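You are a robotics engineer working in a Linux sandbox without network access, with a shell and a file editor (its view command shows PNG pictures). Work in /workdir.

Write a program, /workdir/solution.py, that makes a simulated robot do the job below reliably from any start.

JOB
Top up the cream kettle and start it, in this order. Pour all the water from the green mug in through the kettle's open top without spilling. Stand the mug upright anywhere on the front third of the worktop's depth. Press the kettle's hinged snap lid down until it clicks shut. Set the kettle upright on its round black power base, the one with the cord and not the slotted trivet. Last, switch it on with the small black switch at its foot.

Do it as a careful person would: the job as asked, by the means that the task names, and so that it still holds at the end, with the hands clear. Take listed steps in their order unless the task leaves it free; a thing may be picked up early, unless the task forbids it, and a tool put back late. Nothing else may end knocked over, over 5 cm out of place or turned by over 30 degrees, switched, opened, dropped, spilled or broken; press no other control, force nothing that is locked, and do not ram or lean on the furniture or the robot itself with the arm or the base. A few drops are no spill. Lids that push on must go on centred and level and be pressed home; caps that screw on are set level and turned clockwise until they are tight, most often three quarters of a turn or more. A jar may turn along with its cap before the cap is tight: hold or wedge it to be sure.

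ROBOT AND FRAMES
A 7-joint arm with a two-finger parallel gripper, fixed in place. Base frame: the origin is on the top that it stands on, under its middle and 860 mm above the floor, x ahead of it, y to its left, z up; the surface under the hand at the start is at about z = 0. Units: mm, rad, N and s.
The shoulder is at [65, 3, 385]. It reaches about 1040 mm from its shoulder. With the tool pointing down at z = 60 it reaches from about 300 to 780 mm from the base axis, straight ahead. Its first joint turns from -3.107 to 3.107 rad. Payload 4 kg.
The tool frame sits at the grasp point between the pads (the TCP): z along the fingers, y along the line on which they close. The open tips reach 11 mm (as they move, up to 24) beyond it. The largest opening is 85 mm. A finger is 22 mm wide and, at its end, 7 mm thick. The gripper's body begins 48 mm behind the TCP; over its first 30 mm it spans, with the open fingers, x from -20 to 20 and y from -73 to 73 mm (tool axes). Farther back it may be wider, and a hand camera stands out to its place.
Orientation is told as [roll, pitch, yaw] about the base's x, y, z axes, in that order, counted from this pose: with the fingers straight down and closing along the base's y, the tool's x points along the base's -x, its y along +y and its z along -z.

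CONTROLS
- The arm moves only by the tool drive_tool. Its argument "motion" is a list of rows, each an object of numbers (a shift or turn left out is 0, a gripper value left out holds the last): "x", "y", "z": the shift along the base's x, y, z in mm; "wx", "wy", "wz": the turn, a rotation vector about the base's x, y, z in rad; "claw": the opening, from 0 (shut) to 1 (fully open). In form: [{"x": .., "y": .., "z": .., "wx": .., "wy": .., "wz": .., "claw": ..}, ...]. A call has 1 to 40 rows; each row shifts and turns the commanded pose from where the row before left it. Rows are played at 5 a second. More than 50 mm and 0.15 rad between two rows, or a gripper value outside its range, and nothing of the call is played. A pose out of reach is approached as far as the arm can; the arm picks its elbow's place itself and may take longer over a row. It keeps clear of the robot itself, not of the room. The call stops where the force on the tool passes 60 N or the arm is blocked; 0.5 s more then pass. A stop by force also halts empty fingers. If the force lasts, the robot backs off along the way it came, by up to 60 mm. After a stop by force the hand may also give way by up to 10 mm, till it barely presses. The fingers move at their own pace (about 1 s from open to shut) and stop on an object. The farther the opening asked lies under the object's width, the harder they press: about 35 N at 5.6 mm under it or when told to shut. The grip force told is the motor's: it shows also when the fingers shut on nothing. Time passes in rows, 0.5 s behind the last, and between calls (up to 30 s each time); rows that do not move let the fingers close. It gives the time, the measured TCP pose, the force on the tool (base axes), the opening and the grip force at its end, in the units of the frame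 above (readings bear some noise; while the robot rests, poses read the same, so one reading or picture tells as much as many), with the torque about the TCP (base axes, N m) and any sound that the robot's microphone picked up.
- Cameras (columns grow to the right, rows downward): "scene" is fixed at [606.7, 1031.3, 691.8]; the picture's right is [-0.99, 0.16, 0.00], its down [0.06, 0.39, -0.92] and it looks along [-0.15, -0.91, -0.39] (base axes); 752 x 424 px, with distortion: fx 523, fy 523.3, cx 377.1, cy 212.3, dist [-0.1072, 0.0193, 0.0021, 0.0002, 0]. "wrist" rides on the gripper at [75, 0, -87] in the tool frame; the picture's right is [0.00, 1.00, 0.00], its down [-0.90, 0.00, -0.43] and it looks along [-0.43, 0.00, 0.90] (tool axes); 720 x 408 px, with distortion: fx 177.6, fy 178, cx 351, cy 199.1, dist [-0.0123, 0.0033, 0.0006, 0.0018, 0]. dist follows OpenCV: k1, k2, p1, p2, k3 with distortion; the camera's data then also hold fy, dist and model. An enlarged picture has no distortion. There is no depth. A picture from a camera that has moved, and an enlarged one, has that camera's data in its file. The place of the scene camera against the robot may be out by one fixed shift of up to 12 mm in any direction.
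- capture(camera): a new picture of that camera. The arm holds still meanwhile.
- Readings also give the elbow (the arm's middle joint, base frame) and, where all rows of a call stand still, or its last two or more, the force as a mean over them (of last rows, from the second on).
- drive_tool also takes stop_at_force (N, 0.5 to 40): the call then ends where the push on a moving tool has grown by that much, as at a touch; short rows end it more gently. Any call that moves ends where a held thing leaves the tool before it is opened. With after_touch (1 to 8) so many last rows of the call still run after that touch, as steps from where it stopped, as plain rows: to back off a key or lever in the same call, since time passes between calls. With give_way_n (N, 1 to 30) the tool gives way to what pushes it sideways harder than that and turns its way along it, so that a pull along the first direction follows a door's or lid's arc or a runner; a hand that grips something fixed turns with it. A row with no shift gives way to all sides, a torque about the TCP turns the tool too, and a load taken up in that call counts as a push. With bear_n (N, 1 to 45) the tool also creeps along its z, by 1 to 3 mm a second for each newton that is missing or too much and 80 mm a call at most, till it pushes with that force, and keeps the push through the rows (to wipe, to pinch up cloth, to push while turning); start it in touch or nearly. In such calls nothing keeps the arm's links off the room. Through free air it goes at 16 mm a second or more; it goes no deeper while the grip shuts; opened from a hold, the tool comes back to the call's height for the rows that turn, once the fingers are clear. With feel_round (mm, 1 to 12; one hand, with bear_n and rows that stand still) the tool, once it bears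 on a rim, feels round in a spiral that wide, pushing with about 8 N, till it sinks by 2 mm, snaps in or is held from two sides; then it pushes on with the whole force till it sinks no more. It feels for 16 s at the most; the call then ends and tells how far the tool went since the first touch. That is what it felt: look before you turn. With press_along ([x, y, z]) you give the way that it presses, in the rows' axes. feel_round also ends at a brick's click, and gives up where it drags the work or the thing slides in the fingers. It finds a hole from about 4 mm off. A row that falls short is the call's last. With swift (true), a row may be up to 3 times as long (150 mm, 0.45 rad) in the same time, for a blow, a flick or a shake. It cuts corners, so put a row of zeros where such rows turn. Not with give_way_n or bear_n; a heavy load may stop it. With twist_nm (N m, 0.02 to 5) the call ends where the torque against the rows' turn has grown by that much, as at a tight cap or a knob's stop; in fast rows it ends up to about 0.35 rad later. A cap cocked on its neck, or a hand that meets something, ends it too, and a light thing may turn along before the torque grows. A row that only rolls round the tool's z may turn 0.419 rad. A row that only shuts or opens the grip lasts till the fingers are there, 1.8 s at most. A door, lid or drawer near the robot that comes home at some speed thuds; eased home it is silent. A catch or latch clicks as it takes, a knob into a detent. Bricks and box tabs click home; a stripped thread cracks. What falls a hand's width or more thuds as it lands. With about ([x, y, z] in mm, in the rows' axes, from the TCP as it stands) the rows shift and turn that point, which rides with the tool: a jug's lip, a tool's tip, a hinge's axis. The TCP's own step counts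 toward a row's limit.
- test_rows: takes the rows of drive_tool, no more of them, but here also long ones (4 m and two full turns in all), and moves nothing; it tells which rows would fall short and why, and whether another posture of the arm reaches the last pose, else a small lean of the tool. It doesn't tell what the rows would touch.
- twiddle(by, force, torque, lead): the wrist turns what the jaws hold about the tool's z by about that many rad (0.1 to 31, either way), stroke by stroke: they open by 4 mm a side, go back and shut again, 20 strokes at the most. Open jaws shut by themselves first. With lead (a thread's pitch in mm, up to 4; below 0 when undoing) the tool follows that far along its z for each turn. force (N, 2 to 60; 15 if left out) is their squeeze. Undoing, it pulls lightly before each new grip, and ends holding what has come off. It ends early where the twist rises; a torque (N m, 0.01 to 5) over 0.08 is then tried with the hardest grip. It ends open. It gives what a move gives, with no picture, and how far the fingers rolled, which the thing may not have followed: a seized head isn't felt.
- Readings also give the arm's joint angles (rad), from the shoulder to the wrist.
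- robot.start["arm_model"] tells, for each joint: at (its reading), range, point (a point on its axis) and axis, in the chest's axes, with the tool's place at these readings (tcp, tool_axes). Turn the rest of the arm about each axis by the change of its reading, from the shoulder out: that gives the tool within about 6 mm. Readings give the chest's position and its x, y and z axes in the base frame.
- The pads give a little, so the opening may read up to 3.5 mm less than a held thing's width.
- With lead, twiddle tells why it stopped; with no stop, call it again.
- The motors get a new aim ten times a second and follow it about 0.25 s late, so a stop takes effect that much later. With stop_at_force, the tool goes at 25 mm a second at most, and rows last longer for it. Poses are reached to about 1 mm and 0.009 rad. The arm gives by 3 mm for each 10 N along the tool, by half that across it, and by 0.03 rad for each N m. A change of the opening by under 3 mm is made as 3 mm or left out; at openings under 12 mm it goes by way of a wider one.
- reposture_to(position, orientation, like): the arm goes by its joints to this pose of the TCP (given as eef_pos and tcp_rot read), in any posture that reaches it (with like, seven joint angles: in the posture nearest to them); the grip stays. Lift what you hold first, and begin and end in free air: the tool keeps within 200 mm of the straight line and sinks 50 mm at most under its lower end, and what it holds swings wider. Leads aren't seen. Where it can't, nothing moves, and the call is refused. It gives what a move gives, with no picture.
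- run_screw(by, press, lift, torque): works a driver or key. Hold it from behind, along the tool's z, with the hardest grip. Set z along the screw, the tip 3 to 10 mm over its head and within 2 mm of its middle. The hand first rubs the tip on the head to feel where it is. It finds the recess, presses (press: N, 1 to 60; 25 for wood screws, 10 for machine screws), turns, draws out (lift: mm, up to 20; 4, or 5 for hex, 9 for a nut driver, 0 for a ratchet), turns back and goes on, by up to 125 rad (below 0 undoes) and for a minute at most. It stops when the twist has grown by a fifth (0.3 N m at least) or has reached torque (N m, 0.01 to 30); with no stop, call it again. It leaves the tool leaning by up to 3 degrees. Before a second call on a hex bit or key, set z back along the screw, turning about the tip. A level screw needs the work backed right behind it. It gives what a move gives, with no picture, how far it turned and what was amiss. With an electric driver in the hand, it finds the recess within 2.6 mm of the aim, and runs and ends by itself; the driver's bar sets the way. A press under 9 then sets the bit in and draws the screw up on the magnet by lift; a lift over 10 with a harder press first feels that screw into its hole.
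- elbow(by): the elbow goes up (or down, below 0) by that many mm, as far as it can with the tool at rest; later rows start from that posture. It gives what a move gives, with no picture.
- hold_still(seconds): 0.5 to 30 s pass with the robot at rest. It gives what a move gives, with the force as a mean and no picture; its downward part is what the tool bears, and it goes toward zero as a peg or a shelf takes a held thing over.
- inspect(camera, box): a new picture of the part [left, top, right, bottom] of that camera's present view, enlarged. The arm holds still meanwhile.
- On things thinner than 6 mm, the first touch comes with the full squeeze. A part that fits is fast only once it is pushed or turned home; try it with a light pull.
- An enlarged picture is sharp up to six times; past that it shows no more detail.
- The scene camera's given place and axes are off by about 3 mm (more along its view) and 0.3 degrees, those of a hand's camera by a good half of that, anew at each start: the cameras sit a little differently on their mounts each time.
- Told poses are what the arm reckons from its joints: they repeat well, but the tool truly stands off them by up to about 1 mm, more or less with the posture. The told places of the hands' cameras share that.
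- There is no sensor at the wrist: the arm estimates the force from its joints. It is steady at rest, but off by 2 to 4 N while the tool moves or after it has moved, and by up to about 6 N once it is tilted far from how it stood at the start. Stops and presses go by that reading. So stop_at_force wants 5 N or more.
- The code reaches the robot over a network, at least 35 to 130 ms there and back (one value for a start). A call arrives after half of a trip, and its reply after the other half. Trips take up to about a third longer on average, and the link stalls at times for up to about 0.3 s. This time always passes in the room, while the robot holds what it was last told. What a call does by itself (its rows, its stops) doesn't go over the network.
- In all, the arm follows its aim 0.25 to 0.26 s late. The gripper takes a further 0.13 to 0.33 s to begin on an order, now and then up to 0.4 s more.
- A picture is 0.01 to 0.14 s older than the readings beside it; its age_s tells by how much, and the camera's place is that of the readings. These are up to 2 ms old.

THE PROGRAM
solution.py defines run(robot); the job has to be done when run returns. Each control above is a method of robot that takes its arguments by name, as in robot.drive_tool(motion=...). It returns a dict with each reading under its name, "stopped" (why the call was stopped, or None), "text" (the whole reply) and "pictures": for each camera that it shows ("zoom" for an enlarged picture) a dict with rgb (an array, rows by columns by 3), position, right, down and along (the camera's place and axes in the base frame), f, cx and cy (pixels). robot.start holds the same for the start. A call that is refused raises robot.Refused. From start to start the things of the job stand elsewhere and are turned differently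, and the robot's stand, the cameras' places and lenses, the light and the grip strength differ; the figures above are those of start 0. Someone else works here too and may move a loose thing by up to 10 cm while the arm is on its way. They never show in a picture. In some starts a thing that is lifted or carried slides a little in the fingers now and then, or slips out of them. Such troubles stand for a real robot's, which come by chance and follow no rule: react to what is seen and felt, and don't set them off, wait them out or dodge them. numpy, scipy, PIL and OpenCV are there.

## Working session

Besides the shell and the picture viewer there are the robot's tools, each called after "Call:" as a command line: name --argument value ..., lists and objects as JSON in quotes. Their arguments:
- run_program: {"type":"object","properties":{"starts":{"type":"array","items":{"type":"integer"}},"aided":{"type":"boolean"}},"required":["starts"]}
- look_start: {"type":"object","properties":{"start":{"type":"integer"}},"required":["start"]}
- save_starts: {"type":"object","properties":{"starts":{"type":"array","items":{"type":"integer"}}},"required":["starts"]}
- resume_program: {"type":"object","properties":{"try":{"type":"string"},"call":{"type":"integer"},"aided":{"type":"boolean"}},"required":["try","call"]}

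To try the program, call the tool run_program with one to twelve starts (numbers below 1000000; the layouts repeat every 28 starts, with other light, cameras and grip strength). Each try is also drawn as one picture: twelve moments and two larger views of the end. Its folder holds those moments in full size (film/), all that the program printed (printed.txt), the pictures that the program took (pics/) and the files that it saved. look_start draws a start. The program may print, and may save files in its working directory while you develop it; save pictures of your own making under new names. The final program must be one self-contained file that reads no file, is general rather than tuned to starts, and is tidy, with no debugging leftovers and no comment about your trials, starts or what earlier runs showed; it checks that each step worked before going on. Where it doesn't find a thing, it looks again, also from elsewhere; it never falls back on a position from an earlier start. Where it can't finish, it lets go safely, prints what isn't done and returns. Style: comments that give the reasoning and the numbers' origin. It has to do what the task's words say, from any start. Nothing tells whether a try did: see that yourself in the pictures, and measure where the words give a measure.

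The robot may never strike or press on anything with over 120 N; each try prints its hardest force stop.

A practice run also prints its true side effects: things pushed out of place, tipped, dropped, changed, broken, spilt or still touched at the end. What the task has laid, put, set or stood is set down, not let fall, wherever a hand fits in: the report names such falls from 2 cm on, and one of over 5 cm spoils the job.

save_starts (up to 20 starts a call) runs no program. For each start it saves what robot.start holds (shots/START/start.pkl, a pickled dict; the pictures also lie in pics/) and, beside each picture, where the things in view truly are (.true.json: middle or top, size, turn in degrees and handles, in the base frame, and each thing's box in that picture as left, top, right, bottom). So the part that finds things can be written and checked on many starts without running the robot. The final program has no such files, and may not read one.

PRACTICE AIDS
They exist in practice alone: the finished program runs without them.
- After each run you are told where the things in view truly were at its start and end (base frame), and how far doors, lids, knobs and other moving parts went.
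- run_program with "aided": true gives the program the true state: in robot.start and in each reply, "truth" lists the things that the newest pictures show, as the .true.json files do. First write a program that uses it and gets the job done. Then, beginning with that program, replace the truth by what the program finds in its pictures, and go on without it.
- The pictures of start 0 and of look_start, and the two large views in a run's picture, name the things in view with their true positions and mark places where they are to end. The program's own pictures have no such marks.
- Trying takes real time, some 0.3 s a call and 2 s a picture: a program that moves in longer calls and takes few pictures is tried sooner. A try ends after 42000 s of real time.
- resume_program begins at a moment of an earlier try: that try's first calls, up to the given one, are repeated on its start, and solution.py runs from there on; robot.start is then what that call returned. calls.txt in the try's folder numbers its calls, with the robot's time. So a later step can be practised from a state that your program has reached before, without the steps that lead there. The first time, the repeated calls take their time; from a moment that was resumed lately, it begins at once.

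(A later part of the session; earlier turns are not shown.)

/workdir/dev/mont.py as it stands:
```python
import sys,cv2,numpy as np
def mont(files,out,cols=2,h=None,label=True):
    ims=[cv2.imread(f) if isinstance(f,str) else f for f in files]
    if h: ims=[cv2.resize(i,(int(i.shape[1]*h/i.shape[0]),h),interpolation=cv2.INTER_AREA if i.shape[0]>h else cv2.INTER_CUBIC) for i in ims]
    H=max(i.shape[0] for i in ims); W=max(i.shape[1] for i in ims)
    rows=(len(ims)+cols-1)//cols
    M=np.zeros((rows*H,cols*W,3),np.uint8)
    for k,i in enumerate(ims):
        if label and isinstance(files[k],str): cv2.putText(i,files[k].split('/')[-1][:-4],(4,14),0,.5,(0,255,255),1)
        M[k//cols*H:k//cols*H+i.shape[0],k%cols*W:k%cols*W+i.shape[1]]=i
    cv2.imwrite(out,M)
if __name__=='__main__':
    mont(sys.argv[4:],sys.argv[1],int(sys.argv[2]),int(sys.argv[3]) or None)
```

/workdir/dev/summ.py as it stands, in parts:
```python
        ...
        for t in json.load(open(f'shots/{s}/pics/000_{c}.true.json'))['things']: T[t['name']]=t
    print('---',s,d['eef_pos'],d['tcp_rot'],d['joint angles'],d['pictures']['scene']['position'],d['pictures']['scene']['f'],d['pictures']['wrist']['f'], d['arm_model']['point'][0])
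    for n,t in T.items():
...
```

View /workdir/view/a.png

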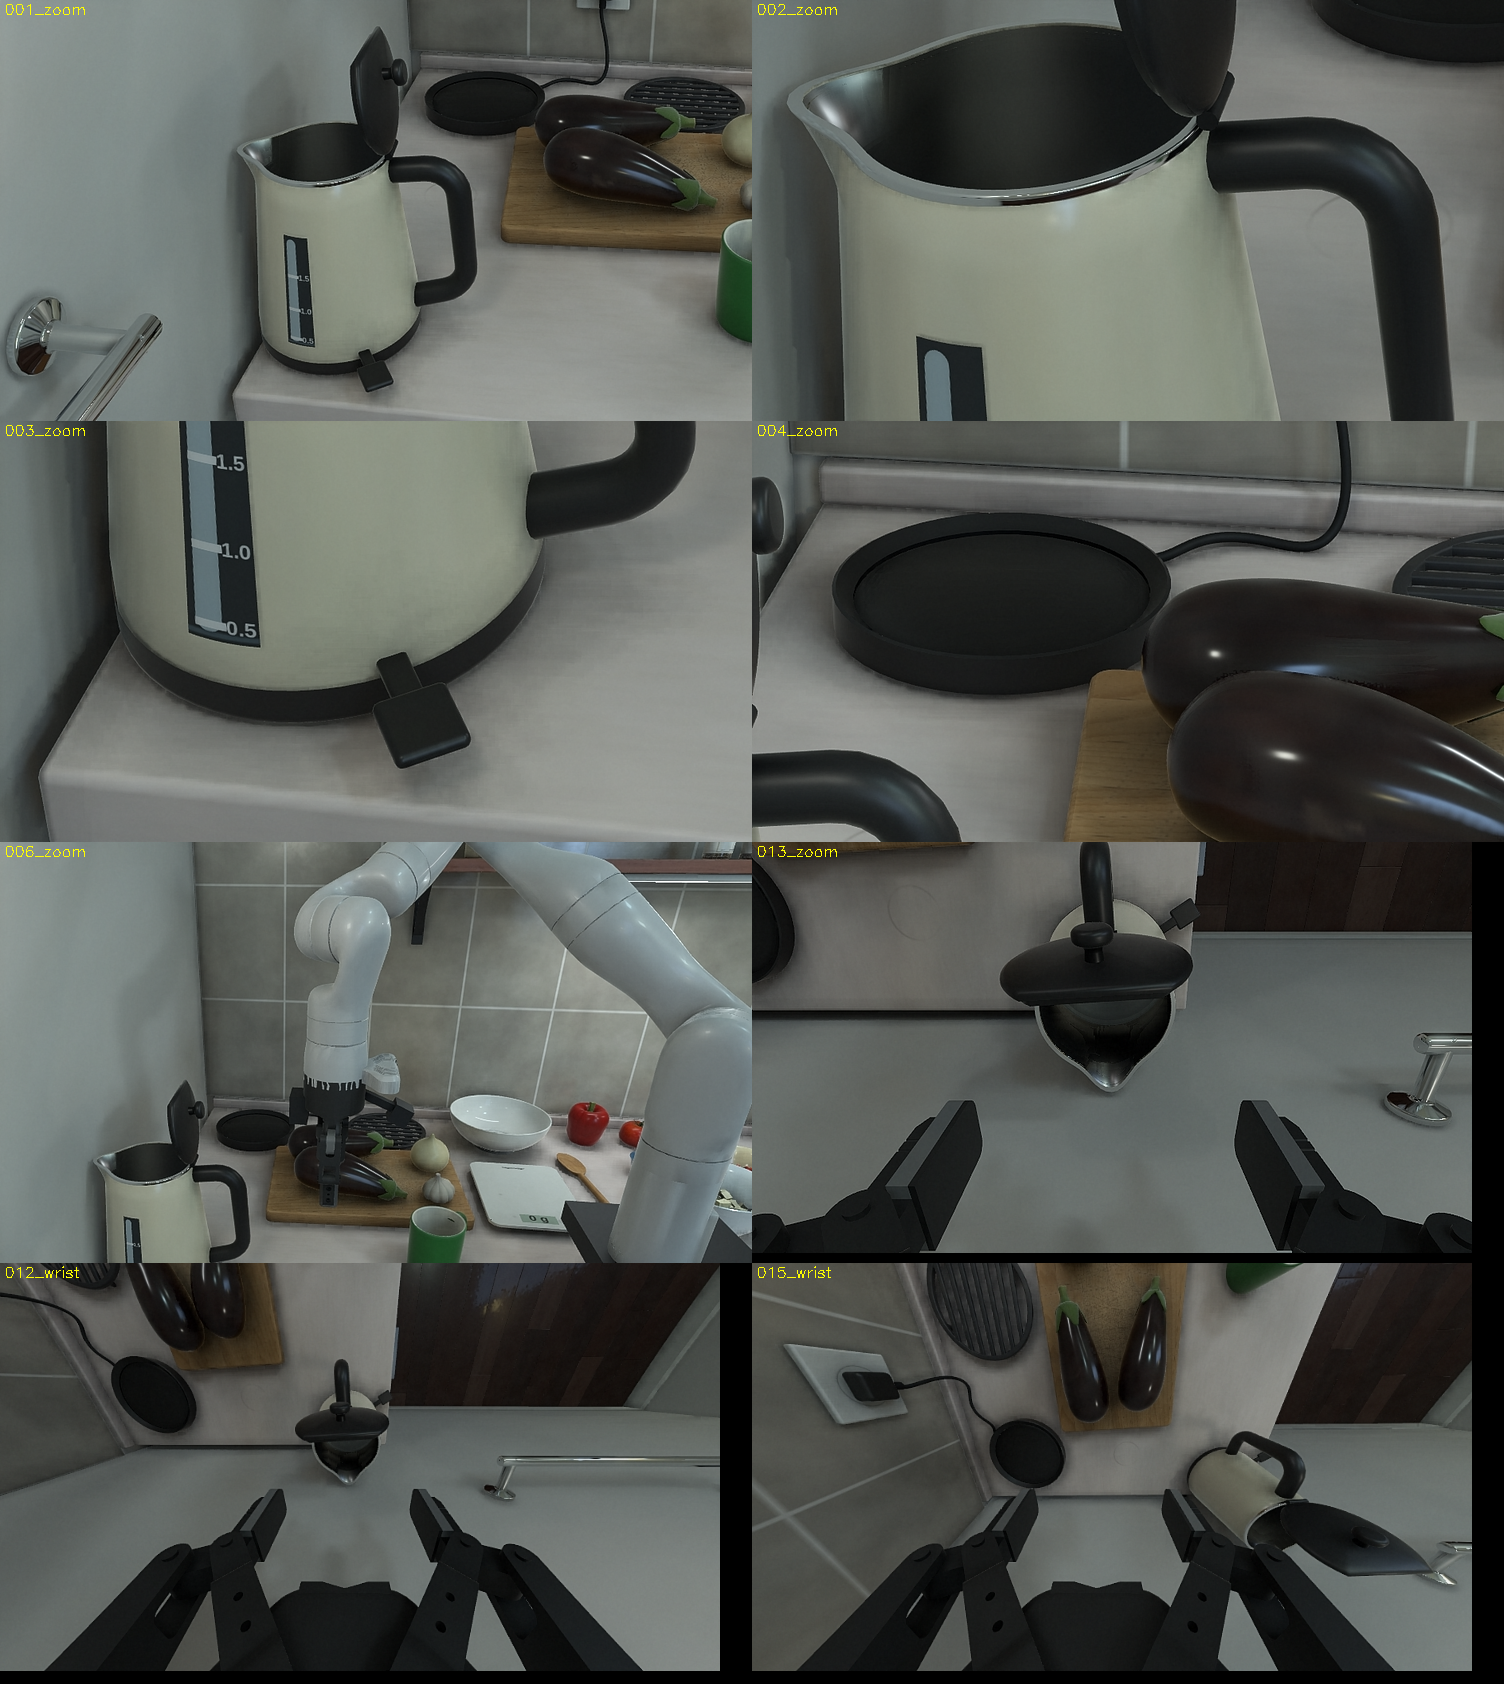

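```bash
cd /workdir; cat > dev/lib0.py <<'E'
import numpy as np, cv2, json, pickle
from scipy.spatial.transform import Rotation as Rot
def loadpic(path):
    d=json.load(open(path[:-4]+'.json'))
    d={k:(np.array(v,float) if isinstance(v,list) else v) for k,v in d.items()}
    d['rgb']=cv2.imread(path)[:,:,::-1].copy(); return d
def project(pic,P):
    d=np.asarray(P,float)-pic['position']
    z=d@pic['along']; x=d@pic['right']/z; y=d@pic['down']/z
    if pic.get('dist') is not None:
        k1,k2,p1,p2,k3=pic['dist']; r2=x*x+y*y; s=1+r2*(k1+r2*(k2+r2*k3))
        x,y=x*s+2*p1*x*y+p2*(r2+2*x*x), y*s+p1*(r2+2*y*y)+2*p2*x*y
    return np.stack([pic['f']*x+pic['cx'],pic.get('fy',pic['f'])*y+pic['cy']],-1)
def ray(pic,uv):
    uv=np.asarray(uv,float); xd=(uv[...,0]-pic['cx'])/pic['f']; yd=(uv[...,1]-pic['cy'])/pic.get('fy',pic['f'])
    x,y=xd.copy(),yd.copy()
    if pic.get('dist') is not None:
        k1,k2,p1,p2,k3=pic['dist']
        for _ in range(12):
            r2=x*x+y*y; s=1+r2*(k1+r2*(k2+r2*k3))
            x,y=(xd-2*p1*x*y-p2*(r2+2*x*x))/s,(yd-p1*(r2+2*y*y)-2*p2*x*y)/s
    return x[...,None]*pic['right']+y[...,None]*pic['down']+pic['along']
def onplane(pic,uv,n,p0):
    r=ray(pic,uv); n=np.array(n,float); t=((np.array(p0)-pic['position'])@n)/(r@n)
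    return pic['position']+t[...,None]*r
def rectify(pic,o,a,b,ra,rb,s=3):
    """picture of plane o+a*u+b*v; u right, v up"""
    U,V=np.meshgrid(np.arange(ra[0],ra[1],1/s),np.arange(rb[1],rb[0],-1/s))
    P=np.array(o)+U[...,None]*np.array(a)+V[...,None]*np.array(b)
    uv=project(pic,P).astype(np.float32)
    im=cv2.remap(np.ascontiguousarray(pic['rgb'][:,:,::-1]),uv[...,0],uv[...,1],cv2.INTER_CUBIC)
    im=(255*(im/255.)**.6).astype(np.uint8)
    return im
def grid(im,ra,rb,s=3,step=20):
    im=im.copy(); ov=im.copy()
    for u in range(int(np.ceil(ra[0]/step))*step,int(ra[1]),step):
        x=int(round((u-ra[0])*s)); cv2.line(ov,(x,0),(x,im.shape[0]),(0,255,255),1); cv2.putText(im,str(u),(x+1,10),0,.35,(0,0,255),1)
    for v in range(int(np.ceil(rb[0]/step))*step,int(rb[1]),step):
        y=int(round((rb[1]-v)*s)); cv2.line(ov,(0,y),(im.shape[1],y),(0,255,255),1); cv2.putText(im,str(v),(0,y-1),0,.35,(0,0,255),1)
    return cv2.addWeighted(im,.75,ov,.25,0)
E
cat > dev/t1.py <<'E'
from lib0 import *
from mont import mont
import glob
# mean offsets of parts in kettle frame from the truth
rows=[]
for s in range(28):
    T={}
    for c in ('wrist','scene'):
        for t in json.load(open(f'../shots/{s}/pics/000_{c}.true.json'))['things']: T[t['name']]=t
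    if 'kettle switch' not in T: continue
    k=T['kettle']; a=np.radians(k['yaw']); R=Rot.from_euler('z',a).as_matrix(); c=np.array(k['centre']); c[2]=0
    f=lambda p:R.T@(np.array(p)-c)
    rows.append(np.r_[f(k['handles'][0]),f(T['kettle lid']['pivot']),f(T['kettle lid']['handles'][0]),f(T['kettle lid']['centre']),f(T['kettle switch']['pivot']),f(T['kettle switch']['handles'][0]),f(T['kettle switch']['centre']),R.T@T['kettle switch']['axis']])
m=np.mean(rows,0).reshape(-1,3); print(m.round(2))
ax=m[-1]; d=np.array([-ax[1],ax[0]]); d/=np.linalg.norm(d); print(d,np.degrees(np.arctan2(d[1],d[0])))
for p in m[4:7]: t=p[1]/d[1]; print('axis x',p[0]-t*d[0],'r',t)
p=loadpic('../runs/004_start3/pics/001_zoom.png')
a=np.radians(-176.3); X=np.array([np.cos(a),np.sin(a),0]); o=np.array([699,-8,0.])-31.5*X
ra=(-110,170); rb=(-40,330)
im=grid(rectify(p,o,X,[0,0,1],ra,rb),ra,rb)
p=loadpic('../runs/004_start3/pics/006_zoom.png')
ra2=(-130,130); rb2=(-40,330)
im2=grid(rectify(p,[480.4,14.8,200],[-1,0,0],[0,0,1],ra2,rb2),ra2,rb2)
cv2.imwrite('../view/a.png',np.hstack([im,im2]))
E
cd dev; python3 t1.py
```

```text
[[ 9.3710e+01 -4.0000e-02  1.1300e+02]
 [ 3.0200e+01  2.0000e-02  1.9900e+02]
 [ 4.2940e+01 -3.0000e-02  2.7600e+02]
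 [ 2.1900e+01  5.9000e-01  2.5600e+02]
 [ 4.6000e+00 -6.2660e+01  2.2000e+01]
 [ 2.6620e+01 -1.0103e+02  2.6000e+01]
 [ 2.4120e+01 -9.6620e+01  2.2000e+01]
 [ 8.7000e-01  5.0000e-01  0.0000e+00]]
[-0.49756109  0.86742894] 119.8387736277246
axis x -31.34250469588769 r -72.23613266695966
axis x -31.329123391077673 r -116.46641509920015
axis x -31.302673582474327 r -111.38498413846871
```

View /workdir/view/a.png

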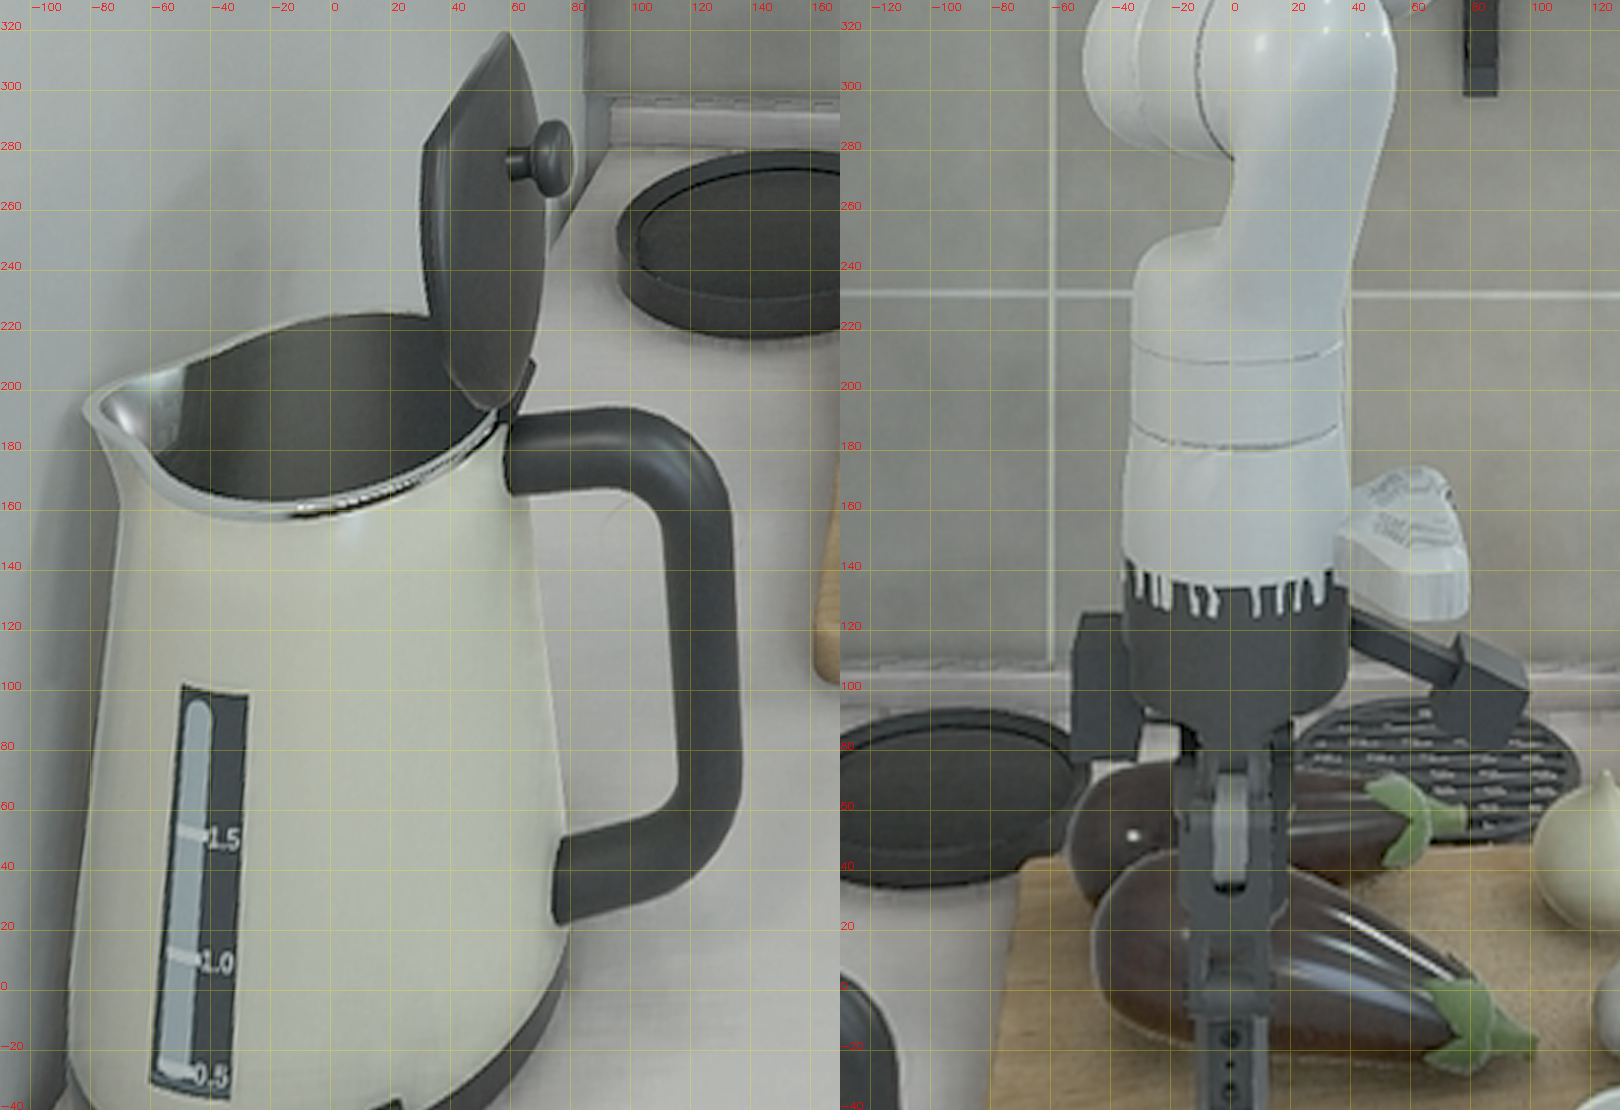

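```bash
cd /workdir; cat > dev/kin0.py <<'E'
import numpy as np
from scipy.spatial.transform import Rotation as Rot
R0=np.diag([-1.,1,-1])
def pose(r): return np.array(r['eef_pos'],float), Rot.from_euler('xyz',r['tcp_rot']).as_matrix()@R0
def rot(v):
    v=np.asarray(v,float); a=np.linalg.norm(v)
    if a<1e-12: return np.eye(3)
    x,y,z=v/a; K=np.array([[0,-z,y],[z,0,-x],[-y,x,0]])
    return np.eye(3)+np.sin(a)*K+(1-np.cos(a))*K@K
def rotvec(R): return Rot.from_matrix(R).as_rotvec()
class Arm:
    def __init__(s,start):
        m=start['arm_model']; c=np.array(start['chest position']); A=np.array(start['chest axes']).T
        s.at=np.array(m['at']); s.lim=np.array(m['range'])
        s.pt=np.array(m['point'])@A.T+c; s.ax=np.array(m['axis'])@A.T; s.ax/=np.linalg.norm(s.ax,axis=1)[:,None]
        s.tcp=A@m['tcp']+c; s.R=A@np.array(m['tool_axes']).T
        u,_,v=np.linalg.svd(s.R); s.R=u@v
    def fk(s,q):
        R=np.eye(3); t=np.zeros(3); P=np.empty((7,3)); Ax=np.empty((7,3))
        for i in range(7):
            P[i]=R@s.pt[i]+t; Ax[i]=R@s.ax[i]
            R=R@rot(s.ax[i]*(q[i]-s.at[i])); t=P[i]-R@s.pt[i]
        return R@s.tcp+t,R@s.R,P,Ax
    def jac(s,q):
        p,R,P,Ax=s.fk(q); return p,R,np.vstack([np.cross(Ax,p-P).T/1000,Ax.T])
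    def ik(s,q,p,R,it=50):
        q=np.array(q,float)
        for _ in range(it):
            p0,Rc,J=s.jac(q); e=np.r_[(p-p0)/1000,rotvec(R@Rc.T)]
            if np.abs(e).max()<1e-5: return q,True
            d=J.T@np.linalg.solve(J@J.T+1e-5*np.eye(6),e); d*=min(1,.3/np.abs(d).max())
            q=np.clip(q+d,s.lim[:,0],s.lim[:,1])
        return q,False
    def follow(s,q,p,R,n=20):
        p0,Rc,_,_=s.fk(q); w=rotvec(R@Rc.T)
        for t in np.arange(1,n+1)/n: q,ok=s.ik(q,p0+t*(p-p0),rot(w*t)@Rc)
        return q,ok
E
cat > dev/t2.py <<'E'
from kin0 import *; import pickle
np.set_printoptions(precision=3,suppress=True,linewidth=150)
st=pickle.load(open('../shots/3/start.pkl','rb')); A=Arm(st)
L=[st]+[r for r in pickle.load(open('../runs/004_start3/log.pkl','rb')) if 'eef_pos' in r]
for a,b in zip(L,L[1:]):
    p,R=pose(b); pf,Rf,P,_=A.fk(b['joint angles']); print('fk err',pf-p,rotvec(Rf@R.T),P[3]-b['elbow'])
    q,ok=A.follow(np.array(a['joint angles']),p,R); print(q,ok,'\n',np.array(b['joint angles']))
for s in (0,3,7,21):
    A=Arm(pickle.load(open(f'../shots/{s}/start.pkl','rb'))); p,R,P,Ax=A.fk(np.zeros(7)); print(p,R.round(2).tolist(),P.round(1).tolist(),Ax.round(3).tolist())
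E
cd dev; python3 t2.py
```

```text
fk err [ 0.194 -0.256 -0.068] [-0.001 -0.    -0.003] [-0.347 -0.151 -0.303]
[-0.649  0.869 -1.137  1.869  0.925  1.051  2.26 ] True 
 [-0.649  0.869 -1.136  1.869  0.925  1.051  2.258]
fk err [ 0.122  0.12  -0.297] [0.001 0.002 0.002] [ 0.616 -0.509 -0.297]
[-0.76   0.634 -1.39   1.521  0.626  1.501  2.504] True 
 [-0.759  0.637 -1.391  1.52   0.627  1.503  2.505]
fk err [ 0.164 -0.401 -0.231] [-0.     0.001  0.001] [ 0.213 -0.567 -0.085]
[-0.161  1.033 -1.086  0.401  0.928  1.897  2.93 ] True 
 [-0.157  1.03  -1.054  0.396  0.901  1.894  2.939]
fk err [0.325 0.186 0.251] [ 0.    -0.001  0.001] [-0.458 -0.083  0.331]
[-0.966  1.23  -1.759  0.958  1.384  1.913  3.054] False 
 [-0.93   1.326 -1.99   0.96   1.599  2.049  3.06 ]
[  60.268    1.301 1429.336] [[-1.0, -0.0, 0.0], [0.0, -1.0, -0.0], [0.0, -0.0, 1.0]] [[60.1, -0.1, 256.4], [60.1, -5.5, 384.7], [60.1, -11.8, 595.1], [60.2, -5.5, 805.5], [60.2, 0.9, 1013.9], [60.2, 1.0, 1119.8], [60.2, 1.3, 1287.3]] [[0.0, 0.0, 1.0], [0.0, 1.0, 0.0], [-0.0, -0.0, -1.0], [0.0, 1.0, -0.0], [-0.0, 0.0, -1.0], [0.0, 1.0, 0.0], [-0.0, 0.0, -1.0]]
[  59.974    1.439 1429.283] [[-1.0, -0.0, -0.0], [0.0, -1.0, 0.0], [-0.0, 0.0, 1.0]] [[60.1, 0.1, 256.3], [60.1, -5.3, 384.6], [60.1, -11.7, 595.0], [60.1, -5.3, 805.4], [60.1, 1.1, 1013.9], [60.1, 1.3, 1119.8], [60.0, 1.4, 1287.3]] [[0.0, 0.0, 1.0], [0.0, 1.0, 0.0], [-0.0, -0.0, -1.0], [0.0, 1.0, -0.0], [-0.0, -0.0, -1.0], [0.0, 1.0, -0.0], [0.0, -0.0, -1.0]]
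[  60.197    1.582 1429.217] [[-1.0, 0.0, 0.0], [-0.0, -1.0, -0.0], [0.0, -0.0, 1.0]] [[60.1, 0.1, 256.3], [60.1, -5.3, 384.6], [60.1, -11.6, 595.0], [60.1, -5.3, 805.4], [60.2, 1.2, 1013.8], [60.2, 1.3, 1119.7], [60.1, 1.5, 1287.1]] [[0.0, 0.0, 1.0], [-0.0, 1.0, 0.0], [-0.0, 0.0, -1.0], [-0.0, 1.0, -0.0], [-0.0, -0.0, -1.0], [-0.0, 1.0, -0.0], [-0.0, 0.0, -1.0]]
[  60.012    1.417 1429.44 ] [[-1.0, -0.0, -0.0], [0.0, -1.0, -0.0], [-0.0, -0.0, 1.0]] [[60.1, 0.0, 256.5], [60.1, -5.4, 384.8], [60.1, -11.8, 595.2], [60.0, -5.4, 805.5], [60.0, 1.0, 1014.0], [60.0, 1.1, 1119.9], [60.0, 1.4, 1287.3]] [[0.0, 0.0, 1.0], [-0.0, 1.0, 0.0], [0.0, 0.0, -1.0], [-0.0, 1.0, -0.0], [0.0, -0.0, -1.0], [-0.0, 1.0, 0.0], [0.0, 0.0, -1.0]]
```

```bash
cd /workdir; cat > dev/exp_base.py <<'E'
import pickle
np.set_printoptions(precision=2,suppress=True,linewidth=170)
Z=np.array([0,0,1.])
def unit(v): v=np.asarray(v,float); return v/np.linalg.norm(v)
def frame(z,x):
    z=unit(z); x=unit(x-z*(np.dot(x,z))); return np.column_stack([x,np.cross(z,x),z])
def hd(a): a=np.radians(a); return np.array([np.cos(a),np.sin(a),0])
class H:
    def __init__(s,robot):
        s.r=robot; s.cur=robot.start; s.log=[]
        st=robot.start if 'arm_model' in robot.start else pickle.load(open('/workdir/shots/0/start.pkl','rb'))
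        s.A=Arm(st); s.T={}; s.upd(robot.start); s.cmd=pose(s.cur)
    def upd(s,r):
        for t in r.get('truth',[]):
            if t['name']=='mug' and t['centre'][2]>560: continue
            if t['name']=='kettle base' and 'top' not in t: continue
            s.T[t['name']]=t
        if 'eef_pos' in r: s.cur=r
        s.log.append(r); return r
    @property
    def q(s): return np.array(s.cur['joint angles'])
    def show(s,tag,names=()):
        r=s.cur; known=('stopped','text','time_s','eef_pos','tcp_rot','wrist_force','moment','grip_width','finger_force','joint angles','elbow',"joints allow a turn about the tool's z of",'chest position','chest axes','truth','pictures','arm_model')
        print(tag,r['time_s'],r['eef_pos'],'F',r['wrist_force'],'M',r['moment'],'w',r['grip_width'],r['finger_force'],r['stopped'] or '',{k:v for k,v in r.items() if k not in known} or '',
              [(n,{k:v for k,v in s.T[n].items() if k in('centre','yaw','tilt','now')}) for n in names] or '')
    def rows(s,poses,claw=None,v=40,w=.12):
        p0,Rc=s.cmd; out=[]
        for p,R in poses:
            d=np.array(p)-p0; a=rotvec(R@Rc.T); n=int(max(1,np.ceil(np.linalg.norm(d)/v),np.ceil(np.linalg.norm(a)/w)))
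            row=dict(zip(('x','y','z','wx','wy','wz'),map(float,np.r_[d,a]/n)))
            if claw is not None: row['claw']=claw
            out+=[row]*n; p0,Rc=np.array(p,float),R
        s.cmd=(p0,Rc); return out
    def path(s,poses,claw=None,v=40,w=.12,**k):
        rows=s.rows(poses,claw,v,w)
        for i in range(0,len(rows),40):
            r=s.upd(s.r.drive_tool(motion=rows[i:i+40],**k))
            if r['stopped']: s.cmd=pose(r); break
        return r
    def go(s,p,R=None,**k): return s.path([(p,s.cmd[1] if R is None else R)],**k)
    def claw(s,c): return s.upd(s.r.drive_tool(motion=[{'claw':c}]))
    def still(s,t=.5): return s.upd(s.r.hold_still(seconds=t))
    def best(s,p,R):
        az=np.arctan2(p[1],p[0]-60); B=[]; rng=np.random.default_rng(0)
        for i in range(30):
            q,ok=s.A.ik(np.array([az,.5,0,1.4,0,1.,0])+rng.normal(size=7)*[.5,.2,.4,.3,1.3,.8,1.5],p,R)
            if ok: B.append((np.minimum(q-s.A.lim[:,0],s.A.lim[:,1]-q).clip(0,.5).sum()-.3*abs(q[2])-.1*abs(q[4])-5*(q[1]<-.2),q))
        return max(B,key=lambda b:b[0])[1]
    def rep(s,p,R,q=None):
        if q is None: q=s.best(np.array(p,float),R)
        r=s.upd(s.r.reposture_to(position=list(map(float,p)),orientation=list(map(float,Rot.from_matrix(R@R0).as_euler('xyz'))),like=list(map(float,q))))
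        s.cmd=pose(r); print('rep',q,s.q,r['time_s']); return r
    def cap(s,c): return s.upd(s.r.capture(camera=c))
    def zoom(s,c,P,rad):
        pic=s.r.start['pictures'].get(c) if c=='scene' and 'scene' in s.r.start['pictures'] else s.cap(c)['pictures'][c]
        uv=project(pic,P); h=rad*pic['f']/((np.array(P)-pic['position'])@pic['along']); Hh,W=pic['rgb'].shape[:2]
        return s.upd(s.r.inspect(camera=c,box=[int(max(0,uv[0]-h)),int(max(0,uv[1]-h)),int(min(W,uv[0]+h)),int(min(Hh,uv[1]+h))]))
    def kettle(s):
        k=s.T['kettle']; X=hd(k['yaw']); o=np.array(k['centre'])-31.33*X; o[2]=0; return o,X
    def mug(s):
        k=s.T['mug']; X=hd(k['yaw']); o=np.array(k['centre'])-19*X; o[2]=0; return o,X
    def save(s): pickle.dump(s.log,open('log.pkl','wb'))
E
cat > dev/mk.sh <<'E'
#!/bin/bash
cd /workdir/dev; cat lib0.py kin0.py exp_base.py $1 > ../solution.py
E
chmod +x dev/mk.sh
cat > dev/e1.py <<'E'
def run(robot):
    h=H(robot); o,X=h.kettle(); Y=np.cross(Z,X)
    R=frame(-Z,X)
    def lid(a,d,n):
        a=np.radians(a); return o+X*(61.5-d*np.cos(a)+n*np.sin(a))+Z*(199+d*np.sin(a)+n*np.cos(a))
    R=frame(-Z*np.cos(.5)-X*np.sin(.5),X)
    tip=lambda P:P-24*R[:,2]
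    h.rep(tip(lid(90,98,40))+Z*60,R); h.claw(0); h.show('shut')
    h.go(tip(lid(90,98,30)))
    for a in (82,76,70,60,45,30,20,12,8,5,2,0,-2,-4,-6,-8):
        h.go(tip(lid(a,98,12)),v=10,stop_at_force=35); h.still(); h.show(f'a{a}',['kettle lid','kettle'])
        if a in (70,30,8): h.zoom('scene',o+Z*230,130)
        if h.T['kettle lid']['now']<1: break
    h.go(h.cmd[0]+Z*60); h.show('up',['kettle lid','kettle'])
    h.zoom('scene',o+Z*200,110)
    h.claw(.7)
    o,X=h.kettle()
    for name,x,z,tilt in (('top',95,186,0),('corner45',122,180,45),('deep45',126,160,45),('deep20',125,155,20),('bar70',132,125,70)):
        t=np.radians(tilt); R=frame(-Z*np.cos(t)-X*np.sin(t),X+Z); P=o+X*x+Z*z
        h.go(P-R[:,2]*70,R); h.go(P,v=15,stop_at_force=15); h.show(name+' at')
        h.claw(0); h.still(); h.show(name+' grip',['kettle'])
        h.go(P+Z*10,v=5); h.still(); h.show(name+' 10',['kettle'])
        h.go(P+Z*22,v=5); h.still(2); h.show(name+' 22',['kettle'])
        h.zoom('scene',o+Z*130+X*40,170)
        h.go(P,v=5,stop_at_force=25); h.claw(.7); h.show(name+' down',['kettle'])
        h.go(P-R[:,2]*70,v=20); o,X=h.kettle()
    h.save()
E
dev/mk.sh e1.py
```

```text
(no output)
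```

Call:
run_program --starts '[14]' --aided true

```text
start 14: the program ran to its end; ended at 154 s after 101 calls; force stops 0; side effects: none; picture: runs/005_start14/film.png
truly, at the start (base frame, mm): mug middle [358.0, 16.0, 48.0], turned 100.0 degrees; kettle middle [720.0, -12.0, 98.0], turned 174.0 degrees; kettle lid middle [698.0, -10.0, 256.0], turned to 81.9 degrees (shut 0.0, open 82.0); kettle base top [717.0, -496.0, 17.0], turned 180.0 degrees; kettle switch middle [706.0, 86.0, 22.0], turned to -0.0 degrees (shut 0.0, open 14.0)
truly, at the end (base frame, mm): mug middle [358.0, 16.0, 48.0], turned 100.0 degrees; kettle middle [710.0, -20.0, 98.0], turned 164.0 degrees; kettle lid middle [737.0, -29.0, 199.0], turned to -0.0 degrees (shut 0.0, open 82.0); kettle base top [717.0, -496.0, 17.0], turned 180.0 degrees; kettle switch middle [714.0, 79.0, 22.0], turned to 0.0 degrees (shut 0.0, open 14.0); aubergine middle [499.0, -235.0, 63.0], turned 172.0 degrees; top wide drawer middle [612.0, -96.0, -128.0], slid to 0.0 (shut 0.0, open 380.0); wooden board middle [470.0, -290.0, 11.0], turned -177.0 degrees; garlic bulb middle [340.0, -240.0, 48.0], turned 180.0 degrees; aubergine middle [519.0, -350.0, 62.0], turned -168.0 degrees; onion middle [345.0, -350.0, 61.0], turned 180.0 degrees
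truly, parts that move: kettle lid turns from 0 (shut) to 82 (open) degrees: 81.9 at the start, -0 to 81.9 on the way, -0 at the end; kettle switch turns from 0 (shut) to 14 (open) degrees: -0 at the start, -0 to -0 on the way, 0 at the end; top wide drawer slides from 0 (shut) to 380 (open) mm: 0 at the start, 0 to 0 on the way, 0 at the end
, -2.57]} [('kettle', {'centre': [711.0, -14.0, 98.0], 'yaw': 172.0, 'tilt': 0})]
deep45 10 99.1 [617.6, -1.3, 168.2] F [0.3, -3.6, -12.4] M [0.32, -0.25, 0.15] w 23.7 39.4  {'mean force': [0.28, -3.59, -12.24]} [('kettle', {'centre': [709.0, -14.0, 102.0], 'yaw': 172.0, 'tilt': 2})]
deep45 22 103.0 [617.2, -1.5, 179.7] F [-1.5, -2.9, -10.7] M [0.32, -0.26, 0.01] w 23.7 38.7  {'mean force': [-1.53, -2.83, -10.81]} [('kettle', {'centre': [704.0, -13.0, 109.0], 'yaw': 172.0, 'tilt': 6})]
deep45 down 106.3 [617.4, -1.3, 160.3] F [-0.7, -1.3, -0.7] M [0.31, -0.14, 0.09] w 60.1 0.2  {'mean force': [-0.64, -1.17, -1.44]} [('kettle', {'centre': [711.0, -14.0, 98.0], 'yaw': 172.0, 'tilt': 0})]
deep20 at 113.2 [617.7, -0.8, 154.5] F [0.7, -1.5, -0.7] M [0.17, 0.03, -0.12] w 60.1 0.1   
deep20 grip 116.2 [618.0, -1.5, 154.5] F [0.2, -1.1, -1.7] M [0.18, -0.29, -0.38] w 23.2 38.4  {'mean force': [0.28, -1.05, -1.33]} [('kettle', {'centre': [711.0, -14.0, 98.0], 'yaw': 172.0, 'tilt': 0})]
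deep20 10 118.3 [618.2, -1.9, 165.6] F [0.7, -1.9, -9.1] M [0.29, 0.35, -0.04] w 23.2 38.6  {'mean force': [0.07, -1.4, -10.44]} [('kettle', {'centre': [707.0, -14.0, 104.0], 'yaw': 172.0, 'tilt': 3})]
deep20 22 122.1 [617.3, -1.1, 176.8] F [0.5, -0.6, -11.3] M [0.25, 0.56, -0.21] w 23.2 39.3  {'mean force': [0.44, -0.65, -11.43]} [('kettle', {'centre': [702.0, -13.0, 110.0], 'yaw': 172.0, 'tilt': 7})]
deep20 down 126.1 [617.8, -0.6, 156.8] F [-0.5, -0.2, -1.8] M [0.05, -0.13, -0.25] w 60.1 0.1  {'mean force': [-0.76, -0.54, -3.73]} [('kettle', {'centre': [709.0, -14.0, 98.0], 'yaw': 172.0, 'tilt': 0})]
bar70 at 139.9 [618.2, 0.0, 135.2] F [-2.1, -1.8, -0.4] M [0.15, 0.01, 0.17] w 60.1 0.0   
bar70 grip 142.4 [618.1, -0.5, 134.9] F [-2.1, -2.1, 0.2] M [1.19, 0.15, 0.04] w 32.8 38.8  {'mean force': [-2.09, -2.14, 0.23]} [('kettle', {'centre': [709.0, -14.0, 98.0], 'yaw': 172.0, 'tilt': 0})]
bar70 10 144.5 [618.2, 0.1, 144.1] F [-1.1, -1.2, -4.4] M [1.02, 0.4, -0.02] w 26.7 38.7  {'mean force': [-1.1, -1.25, -4.51]} [('kettle', {'centre': [710.0, -6.0, 108.0], 'yaw': -179.0, 'tilt': 10})]
bar70 22 148.4 [618.5, -0.6, 154.9] F [-0.2, -1.4, -8.8] M [0.79, 0.38, -0.02] w 22.8 39.0  {'mean force': [-0.24, -1.42, -8.91]} [('kettle', {'centre': [710.0, 0.0, 117.0], 'yaw': -171.0, 'tilt': 19})]
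bar70 down 152.2 [619.5, -2.2, 143.4] F [-1.0, -3.5, -0.3] M [0.16, 0.02, 0.18] w 60.1 0.0  {'mean force': [-1.05, -4.2, -0.68]} [('kettle', {'centre': [710.0, -20.0, 98.0], 'yaw': 164.0, 'tilt': 0})]
```

```bash
cd /workdir/runs/005_start14; sed -e "s/'mean force'/mf/; s/'centre'/c/g; s/'kettle/'k/g" printed.txt | cut -c1-300 | head -34; ls pics | grep zoom.png | tr '\n' ' '; python3 /workdir/dev/mont.py /workdir/view/a.png 3 300 pics/*zoom.png
```

```text
rep [-0.43  0.43 -0.67  1.63  0.57  0.73  2.57] [-0.44  0.44 -0.67  1.62  0.56  0.74  2.58] 7.2
shut 9.2 [638.5, -3.3, 377.8] F [1.2, -0.9, -2.8] M [0.24, 0.03, -0.16] w 0.0 30.9  {mf: [1.19, -0.84, -2.5]} 
a82 13.3 [680.1, -7.6, 319.1] F [-1.0, -2.9, -2.0] M [0.28, -0.16, 0.12] w 0.0 31.2  {mf: [-0.99, -2.82, -2.04]} [('k lid', {c: [698.0, -10.0, 256.0], 'now': 81.9}), ('k', {c: [720.0, -12.0, 98.0], 'yaw': 174.0, 'tilt': 0})]
a76 15.4 [690.6, -9.0, 318.4] F [-0.6, -1.7, -1.5] M [0.25, -0.07, -0.04] w 0.0 31.0  {mf: [-0.66, -1.75, -1.5]} [('k lid', {c: [702.0, -11.0, 256.0], 'now': 78.2}), ('k', {c: [720.0, -12.0, 98.0], 'yaw': 174.0, 'tilt': 0})]
a70 17.6 [700.6, -9.7, 316.4] F [0.2, -2.1, -2.4] M [0.29, 0.04, 0.02] w 0.0 31.6  {mf: [0.18, -2.07, -2.42]} [('k lid', {c: [747.0, -15.0, 202.0], 'now': 2.9}), ('k', {c: [720.0, -12.0, 98.0], 'yaw': 174.0, 'tilt': 0})]
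a60 20.1 [716.5, -11.9, 311.1] F [0.0, -1.2, -1.7] M [0.22, -0.04, -0.31] w 0.0 31.9  {mf: [-0.08, -1.23, -1.66]} [('k lid', {c: [747.0, -15.0, 202.0], 'now': 2.9}), ('k', {c: [720.0, -12.0, 98.0], 'yaw': 174.0, 'tilt': 0})]
a45 22.9 [739.2, -14.7, 298.1] F [0.0, -1.1, -1.4] M [0.19, -0.03, -0.07] w 0.0 30.8  {mf: [-0.08, -1.08, -1.47]} [('k lid', {c: [747.0, -15.0, 202.0], 'now': 2.9}), ('k', {c: [720.0, -12.0, 98.0], 'yaw': 174.0, 'tilt': 0})]
a30 25.7 [756.9, -15.8, 279.4] F [-0.4, -2.3, -0.1] M [0.18, 0.21, -0.04] w 0.0 31.2  {mf: [-0.37, -2.26, -0.06]} [('k lid', {c: [747.0, -15.0, 202.0], 'now': 2.9}), ('k', {c: [720.0, -12.0, 98.0], 'yaw': 174.0, 'tilt': 0})]
a20 28.2 [766.2, -17.1, 264.9] F [0.0, -2.1, -0.3] M [0.37, 0.08, 0.01] w 0.0 31.4  {mf: [0.01, -2.05, -0.23]} [('k lid', {c: [747.0, -15.0, 202.0], 'now': 2.9}), ('k', {c: [720.0, -12.0, 98.0], 'yaw': 174.0, 'tilt': 0})]
a12 30.5 [771.6, -17.9, 253.7] F [2.1, -1.7, 1.3] M [0.19, -0.14, -0.06] w 0.0 29.0  {mf: [2.0, -1.68, 1.23]} [('k lid', {c: [747.0, -15.0, 202.0], 'now': 2.8}), ('k', {c: [720.0, -12.0, 98.0], 'yaw': 174.0, 'tilt': 0})]
a8 32.6 [774.4, -18.2, 248.2] F [2.4, -2.6, 3.5] M [0.32, -0.14, 0.07] w 0.0 28.9  {mf: [2.35, -2.61, 3.41]} [('k lid', {c: [747.0, -15.0, 201.0], 'now': 2.7}), ('k', {c: [720.0, -12.0, 98.0], 'yaw': 174.0, 'tilt': 0})]
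a5 34.6 [776.3, -18.1, 244.9] F [2.7, -3.2, 4.7] M [0.48, -0.2, 0.03] w 0.0 28.6  {mf: [2.7, -3.18, 4.72]} [('k lid', {c: [747.0, -15.0, 201.0], 'now': 2.6}), ('k', {c: [720.0, -12.0, 98.0], 'yaw': 174.0, 'tilt': 0})]
a2 36.6 [777.2, -18.4, 239.3] F [3.7, -2.5, 4.7] M [0.38, 0.03, 0.0] w 0.0 28.9  {mf: [3.75, -2.49, 4.61]} [('k lid', {c: [745.0, -15.0, 201.0], 'now': 2.7}), ('k', {c: [717.0, -12.0, 98.0], 'yaw': 174.0, 'tilt': 0})]
a0 38.6 [777.8, -18.4, 235.5] F [2.6, -3.2, 4.6] M [0.51, 0.0, -0.02] w 0.0 28.8  {mf: [2.64, -3.14, 4.64]} [('k lid', {c: [744.0, -15.0, 201.0], 'now': 2.7}), ('k', {c: [716.0, -12.0, 98.0], 'yaw': 174.0, 'tilt': 0})]
a-2 40.5 [778.0, -18.3, 232.9] F [3.2, -3.0, 4.9] M [0.45, -0.01, -0.07] w 0.0 28.8  {mf: [3.09, -2.99, 4.88]} [('k lid', {c: [743.0, -15.0, 201.0], 'now': 2.6}), ('k', {c: [715.0, -12.0, 98.0], 'yaw': 174.0, 'tilt': 0})]
a-4 42.5 [778.4, -18.2, 232.4] F [1.9, -3.1, 8.0] M [0.45, 0.02, -0.13] w 0.0 29.0  {mf: [1.9, -3.16, 7.97]} [('k lid', {c: [743.0, -15.0, 201.0], 'now': 2.3}), ('k', {c: [715.0, -12.0, 98.0], 'yaw': 174.0, 'tilt': 0})]
a-6 44.5 [778.5, -18.3, 231.9] F [-0.2, -3.1, 11.7] M [0.48, 0.11, -0.06] w 0.0 28.7  {mf: [-0.23, -3.18, 11.77]} [('k lid', {c: [743.0, -15.0, 201.0], 'now': 2.0}), ('k', {c: [715.0, -12.0, 98.0], 'yaw': 174.0, 'tilt': 0})]
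a-8 46.4 [779.2, -18.4, 229.8] F [0.5, -4.1, 12.7] M [0.43, 0.17, 0.08] w 0.0 28.5  {mf: [0.42, -4.06, 12.84]} [('k lid', {c: [743.0, -15.0, 199.0], 'now': 0.8}), ('k', {c: [715.0, -12.0, 98.0], 'yaw': 174.0, 'tilt': 0})]
up 47.5 [776.9, -17.6, 278.3] F [0.1, -2.3, -1.7] M [0.44, -0.06, 0.04] w 0.0 30.8  {'heard': 'click'} [('k lid', {c: [739.0, -14.0, 199.0], 'now': -0.0}), ('k', {c: [711.0, -11.0, 98.0], 'yaw': 174.0, 'tilt': 0})]
top at 54.5 [648.2, -4.8, 186.1] F [1.7, -0.9, -1.5] M [0.16, 0.29, -0.08] w 59.2 0.1   
top grip 57.3 [648.1, -4.7, 186.0] F [1.3, -0.9, -0.6] M [0.35, 0.41, 0.11] w 23.7 38.8  {mf: [1.35, -0.82, -1.25]} [('k', {c: [711.0, -11.0, 98.0], 'yaw': 174.0, 'tilt': 0})]
top 10 59.4 [647.8, -4.8, 192.8] F [1.7, -1.9, -12.6] M [0.42, 0.46, -0.11] w 23.7 38.9  {mf: [1.54, -1.94, -12.38]} [('k', {c: [708.0, -11.0, 102.0], 'yaw': 174.0, 'tilt': 2})]
top 22 63.3 [647.2, -4.5, 205.1] F [0.1, -1.0, -10.8] M [0.11, 0.3, -0.14] w 23.7 39.2  {mf: [0.2, -1.0, -11.01]} [('k', {c: [701.0, -10.0, 110.0], 'yaw': 174.0, 'tilt': 7})]
top down 66.5 [648.0, -4.2, 186.3] F [1.4, -1.3, -1.2] M [0.29, 0.23, -0.12] w 59.2 0.1  {mf: [1.16, -1.26, -1.36]} [('k', {c: [711.0, -11.0, 98.0], 'yaw': 174.0, 'tilt': 0})]
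corner45 at 72.9 [620.7, -1.8, 180.2] F [-0.1, -0.4, -1.4] M [0.1, 0.01, -0.08] w 59.2 0.1   
corner45 grip 76.1 [620.5, -1.7, 180.2] F [0.2, 0.4, -1.8] M [-0.05, -0.05, 0.22] w 23.9 39.0  {mf: [-0.26, 0.29, -1.66]} [('k', {c: [711.0, -11.0, 98.0], 'yaw': 174.0, 'tilt': 0})]
corner45 10 78.2 [620.4, -1.5, 189.8] F [1.2, -1.7, -10.5] M [0.2, 0.54, -0.24] w 23.9 39.0  {mf: [0.78, -1.55, -10.71]} [('k', {c: [707.0, -10.0, 103.0], 'yaw': 173.0, 'tilt': 3})]
corner45 22 82.0 [620.2, -1.3, 202.4] F [0.5, -1.3, -8.9] M [0.4, -0.27, 0.01] w 23.9 39.1  {mf: [0.57, -2.27, -8.1]} [('k', {c: [702.0, -9.0, 110.0], 'yaw': 173.0, 'tilt': 7})]
corner45 down 85.3 [620.6, -1.5, 180.0] F [0.8, -3.7, -2.4] M [0.56, 0.05, 0.13] w 59.6 0.0  {mf: [0.4, -2.99, -2.93]} [('k', {c: [711.0, -14.0, 98.0], 'yaw': 172.0, 'tilt': 0})]
deep45 at 94.3 [616.8, -1.0, 159.7] F [-0.8, -2.6, -2.1] M [0.29, -0.09, 0.02] w 59.6 0.1   
deep45 grip 97.0 [617.1, -1.1, 159.8] F [0.3, -2.5, -2.6] M [0.3, -0.09, 0.37] w 23.7 38.8  {mf: [-0.05, -2.57, -2.57]} [('k', {c: [711.0, -14.0, 98.0], 'yaw': 172.0, 'tilt': 0})]
deep45 10 99.1 [617.6, -1.3, 168.2] F [0.3, -3.6, -12.4] M [0.32, -0.25, 0.15] w 23.7 39.4  {mf: [0.28, -3.59, -12.24]} [('k', {c: [709.0, -14.0, 102.0], 'yaw': 172.0, 'tilt': 2})]
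deep45 22 103.0 [617.2, -1.5, 179.7] F [-1.5, -2.9, -10.7] M [0.32, -0.26, 0.01] w 23.7 38.7  {mf: [-1.53, -2.83, -10.81]} [('k', {c: [704.0, -13.0, 109.0], 'yaw': 172.0, 'tilt': 6})]
deep45 down 106.3 [617.4, -1.3, 160.3] F [-0.7, -1.3, -0.7] M [0.31, -0.14, 0.09] w 60.1 0.2  {mf: [-0.64, -1.17, -1.44]} [('k', {c: [711.0, -14.0, 98.0], 'yaw': 172.0, 'tilt': 0})]
012_zoom.png 021_zoom.png 029_zoom.png 047_zoom.png 060_zoom.png 075_zoom.png 091_zoom.png 105_zoom.png 120_zoom.png 
```

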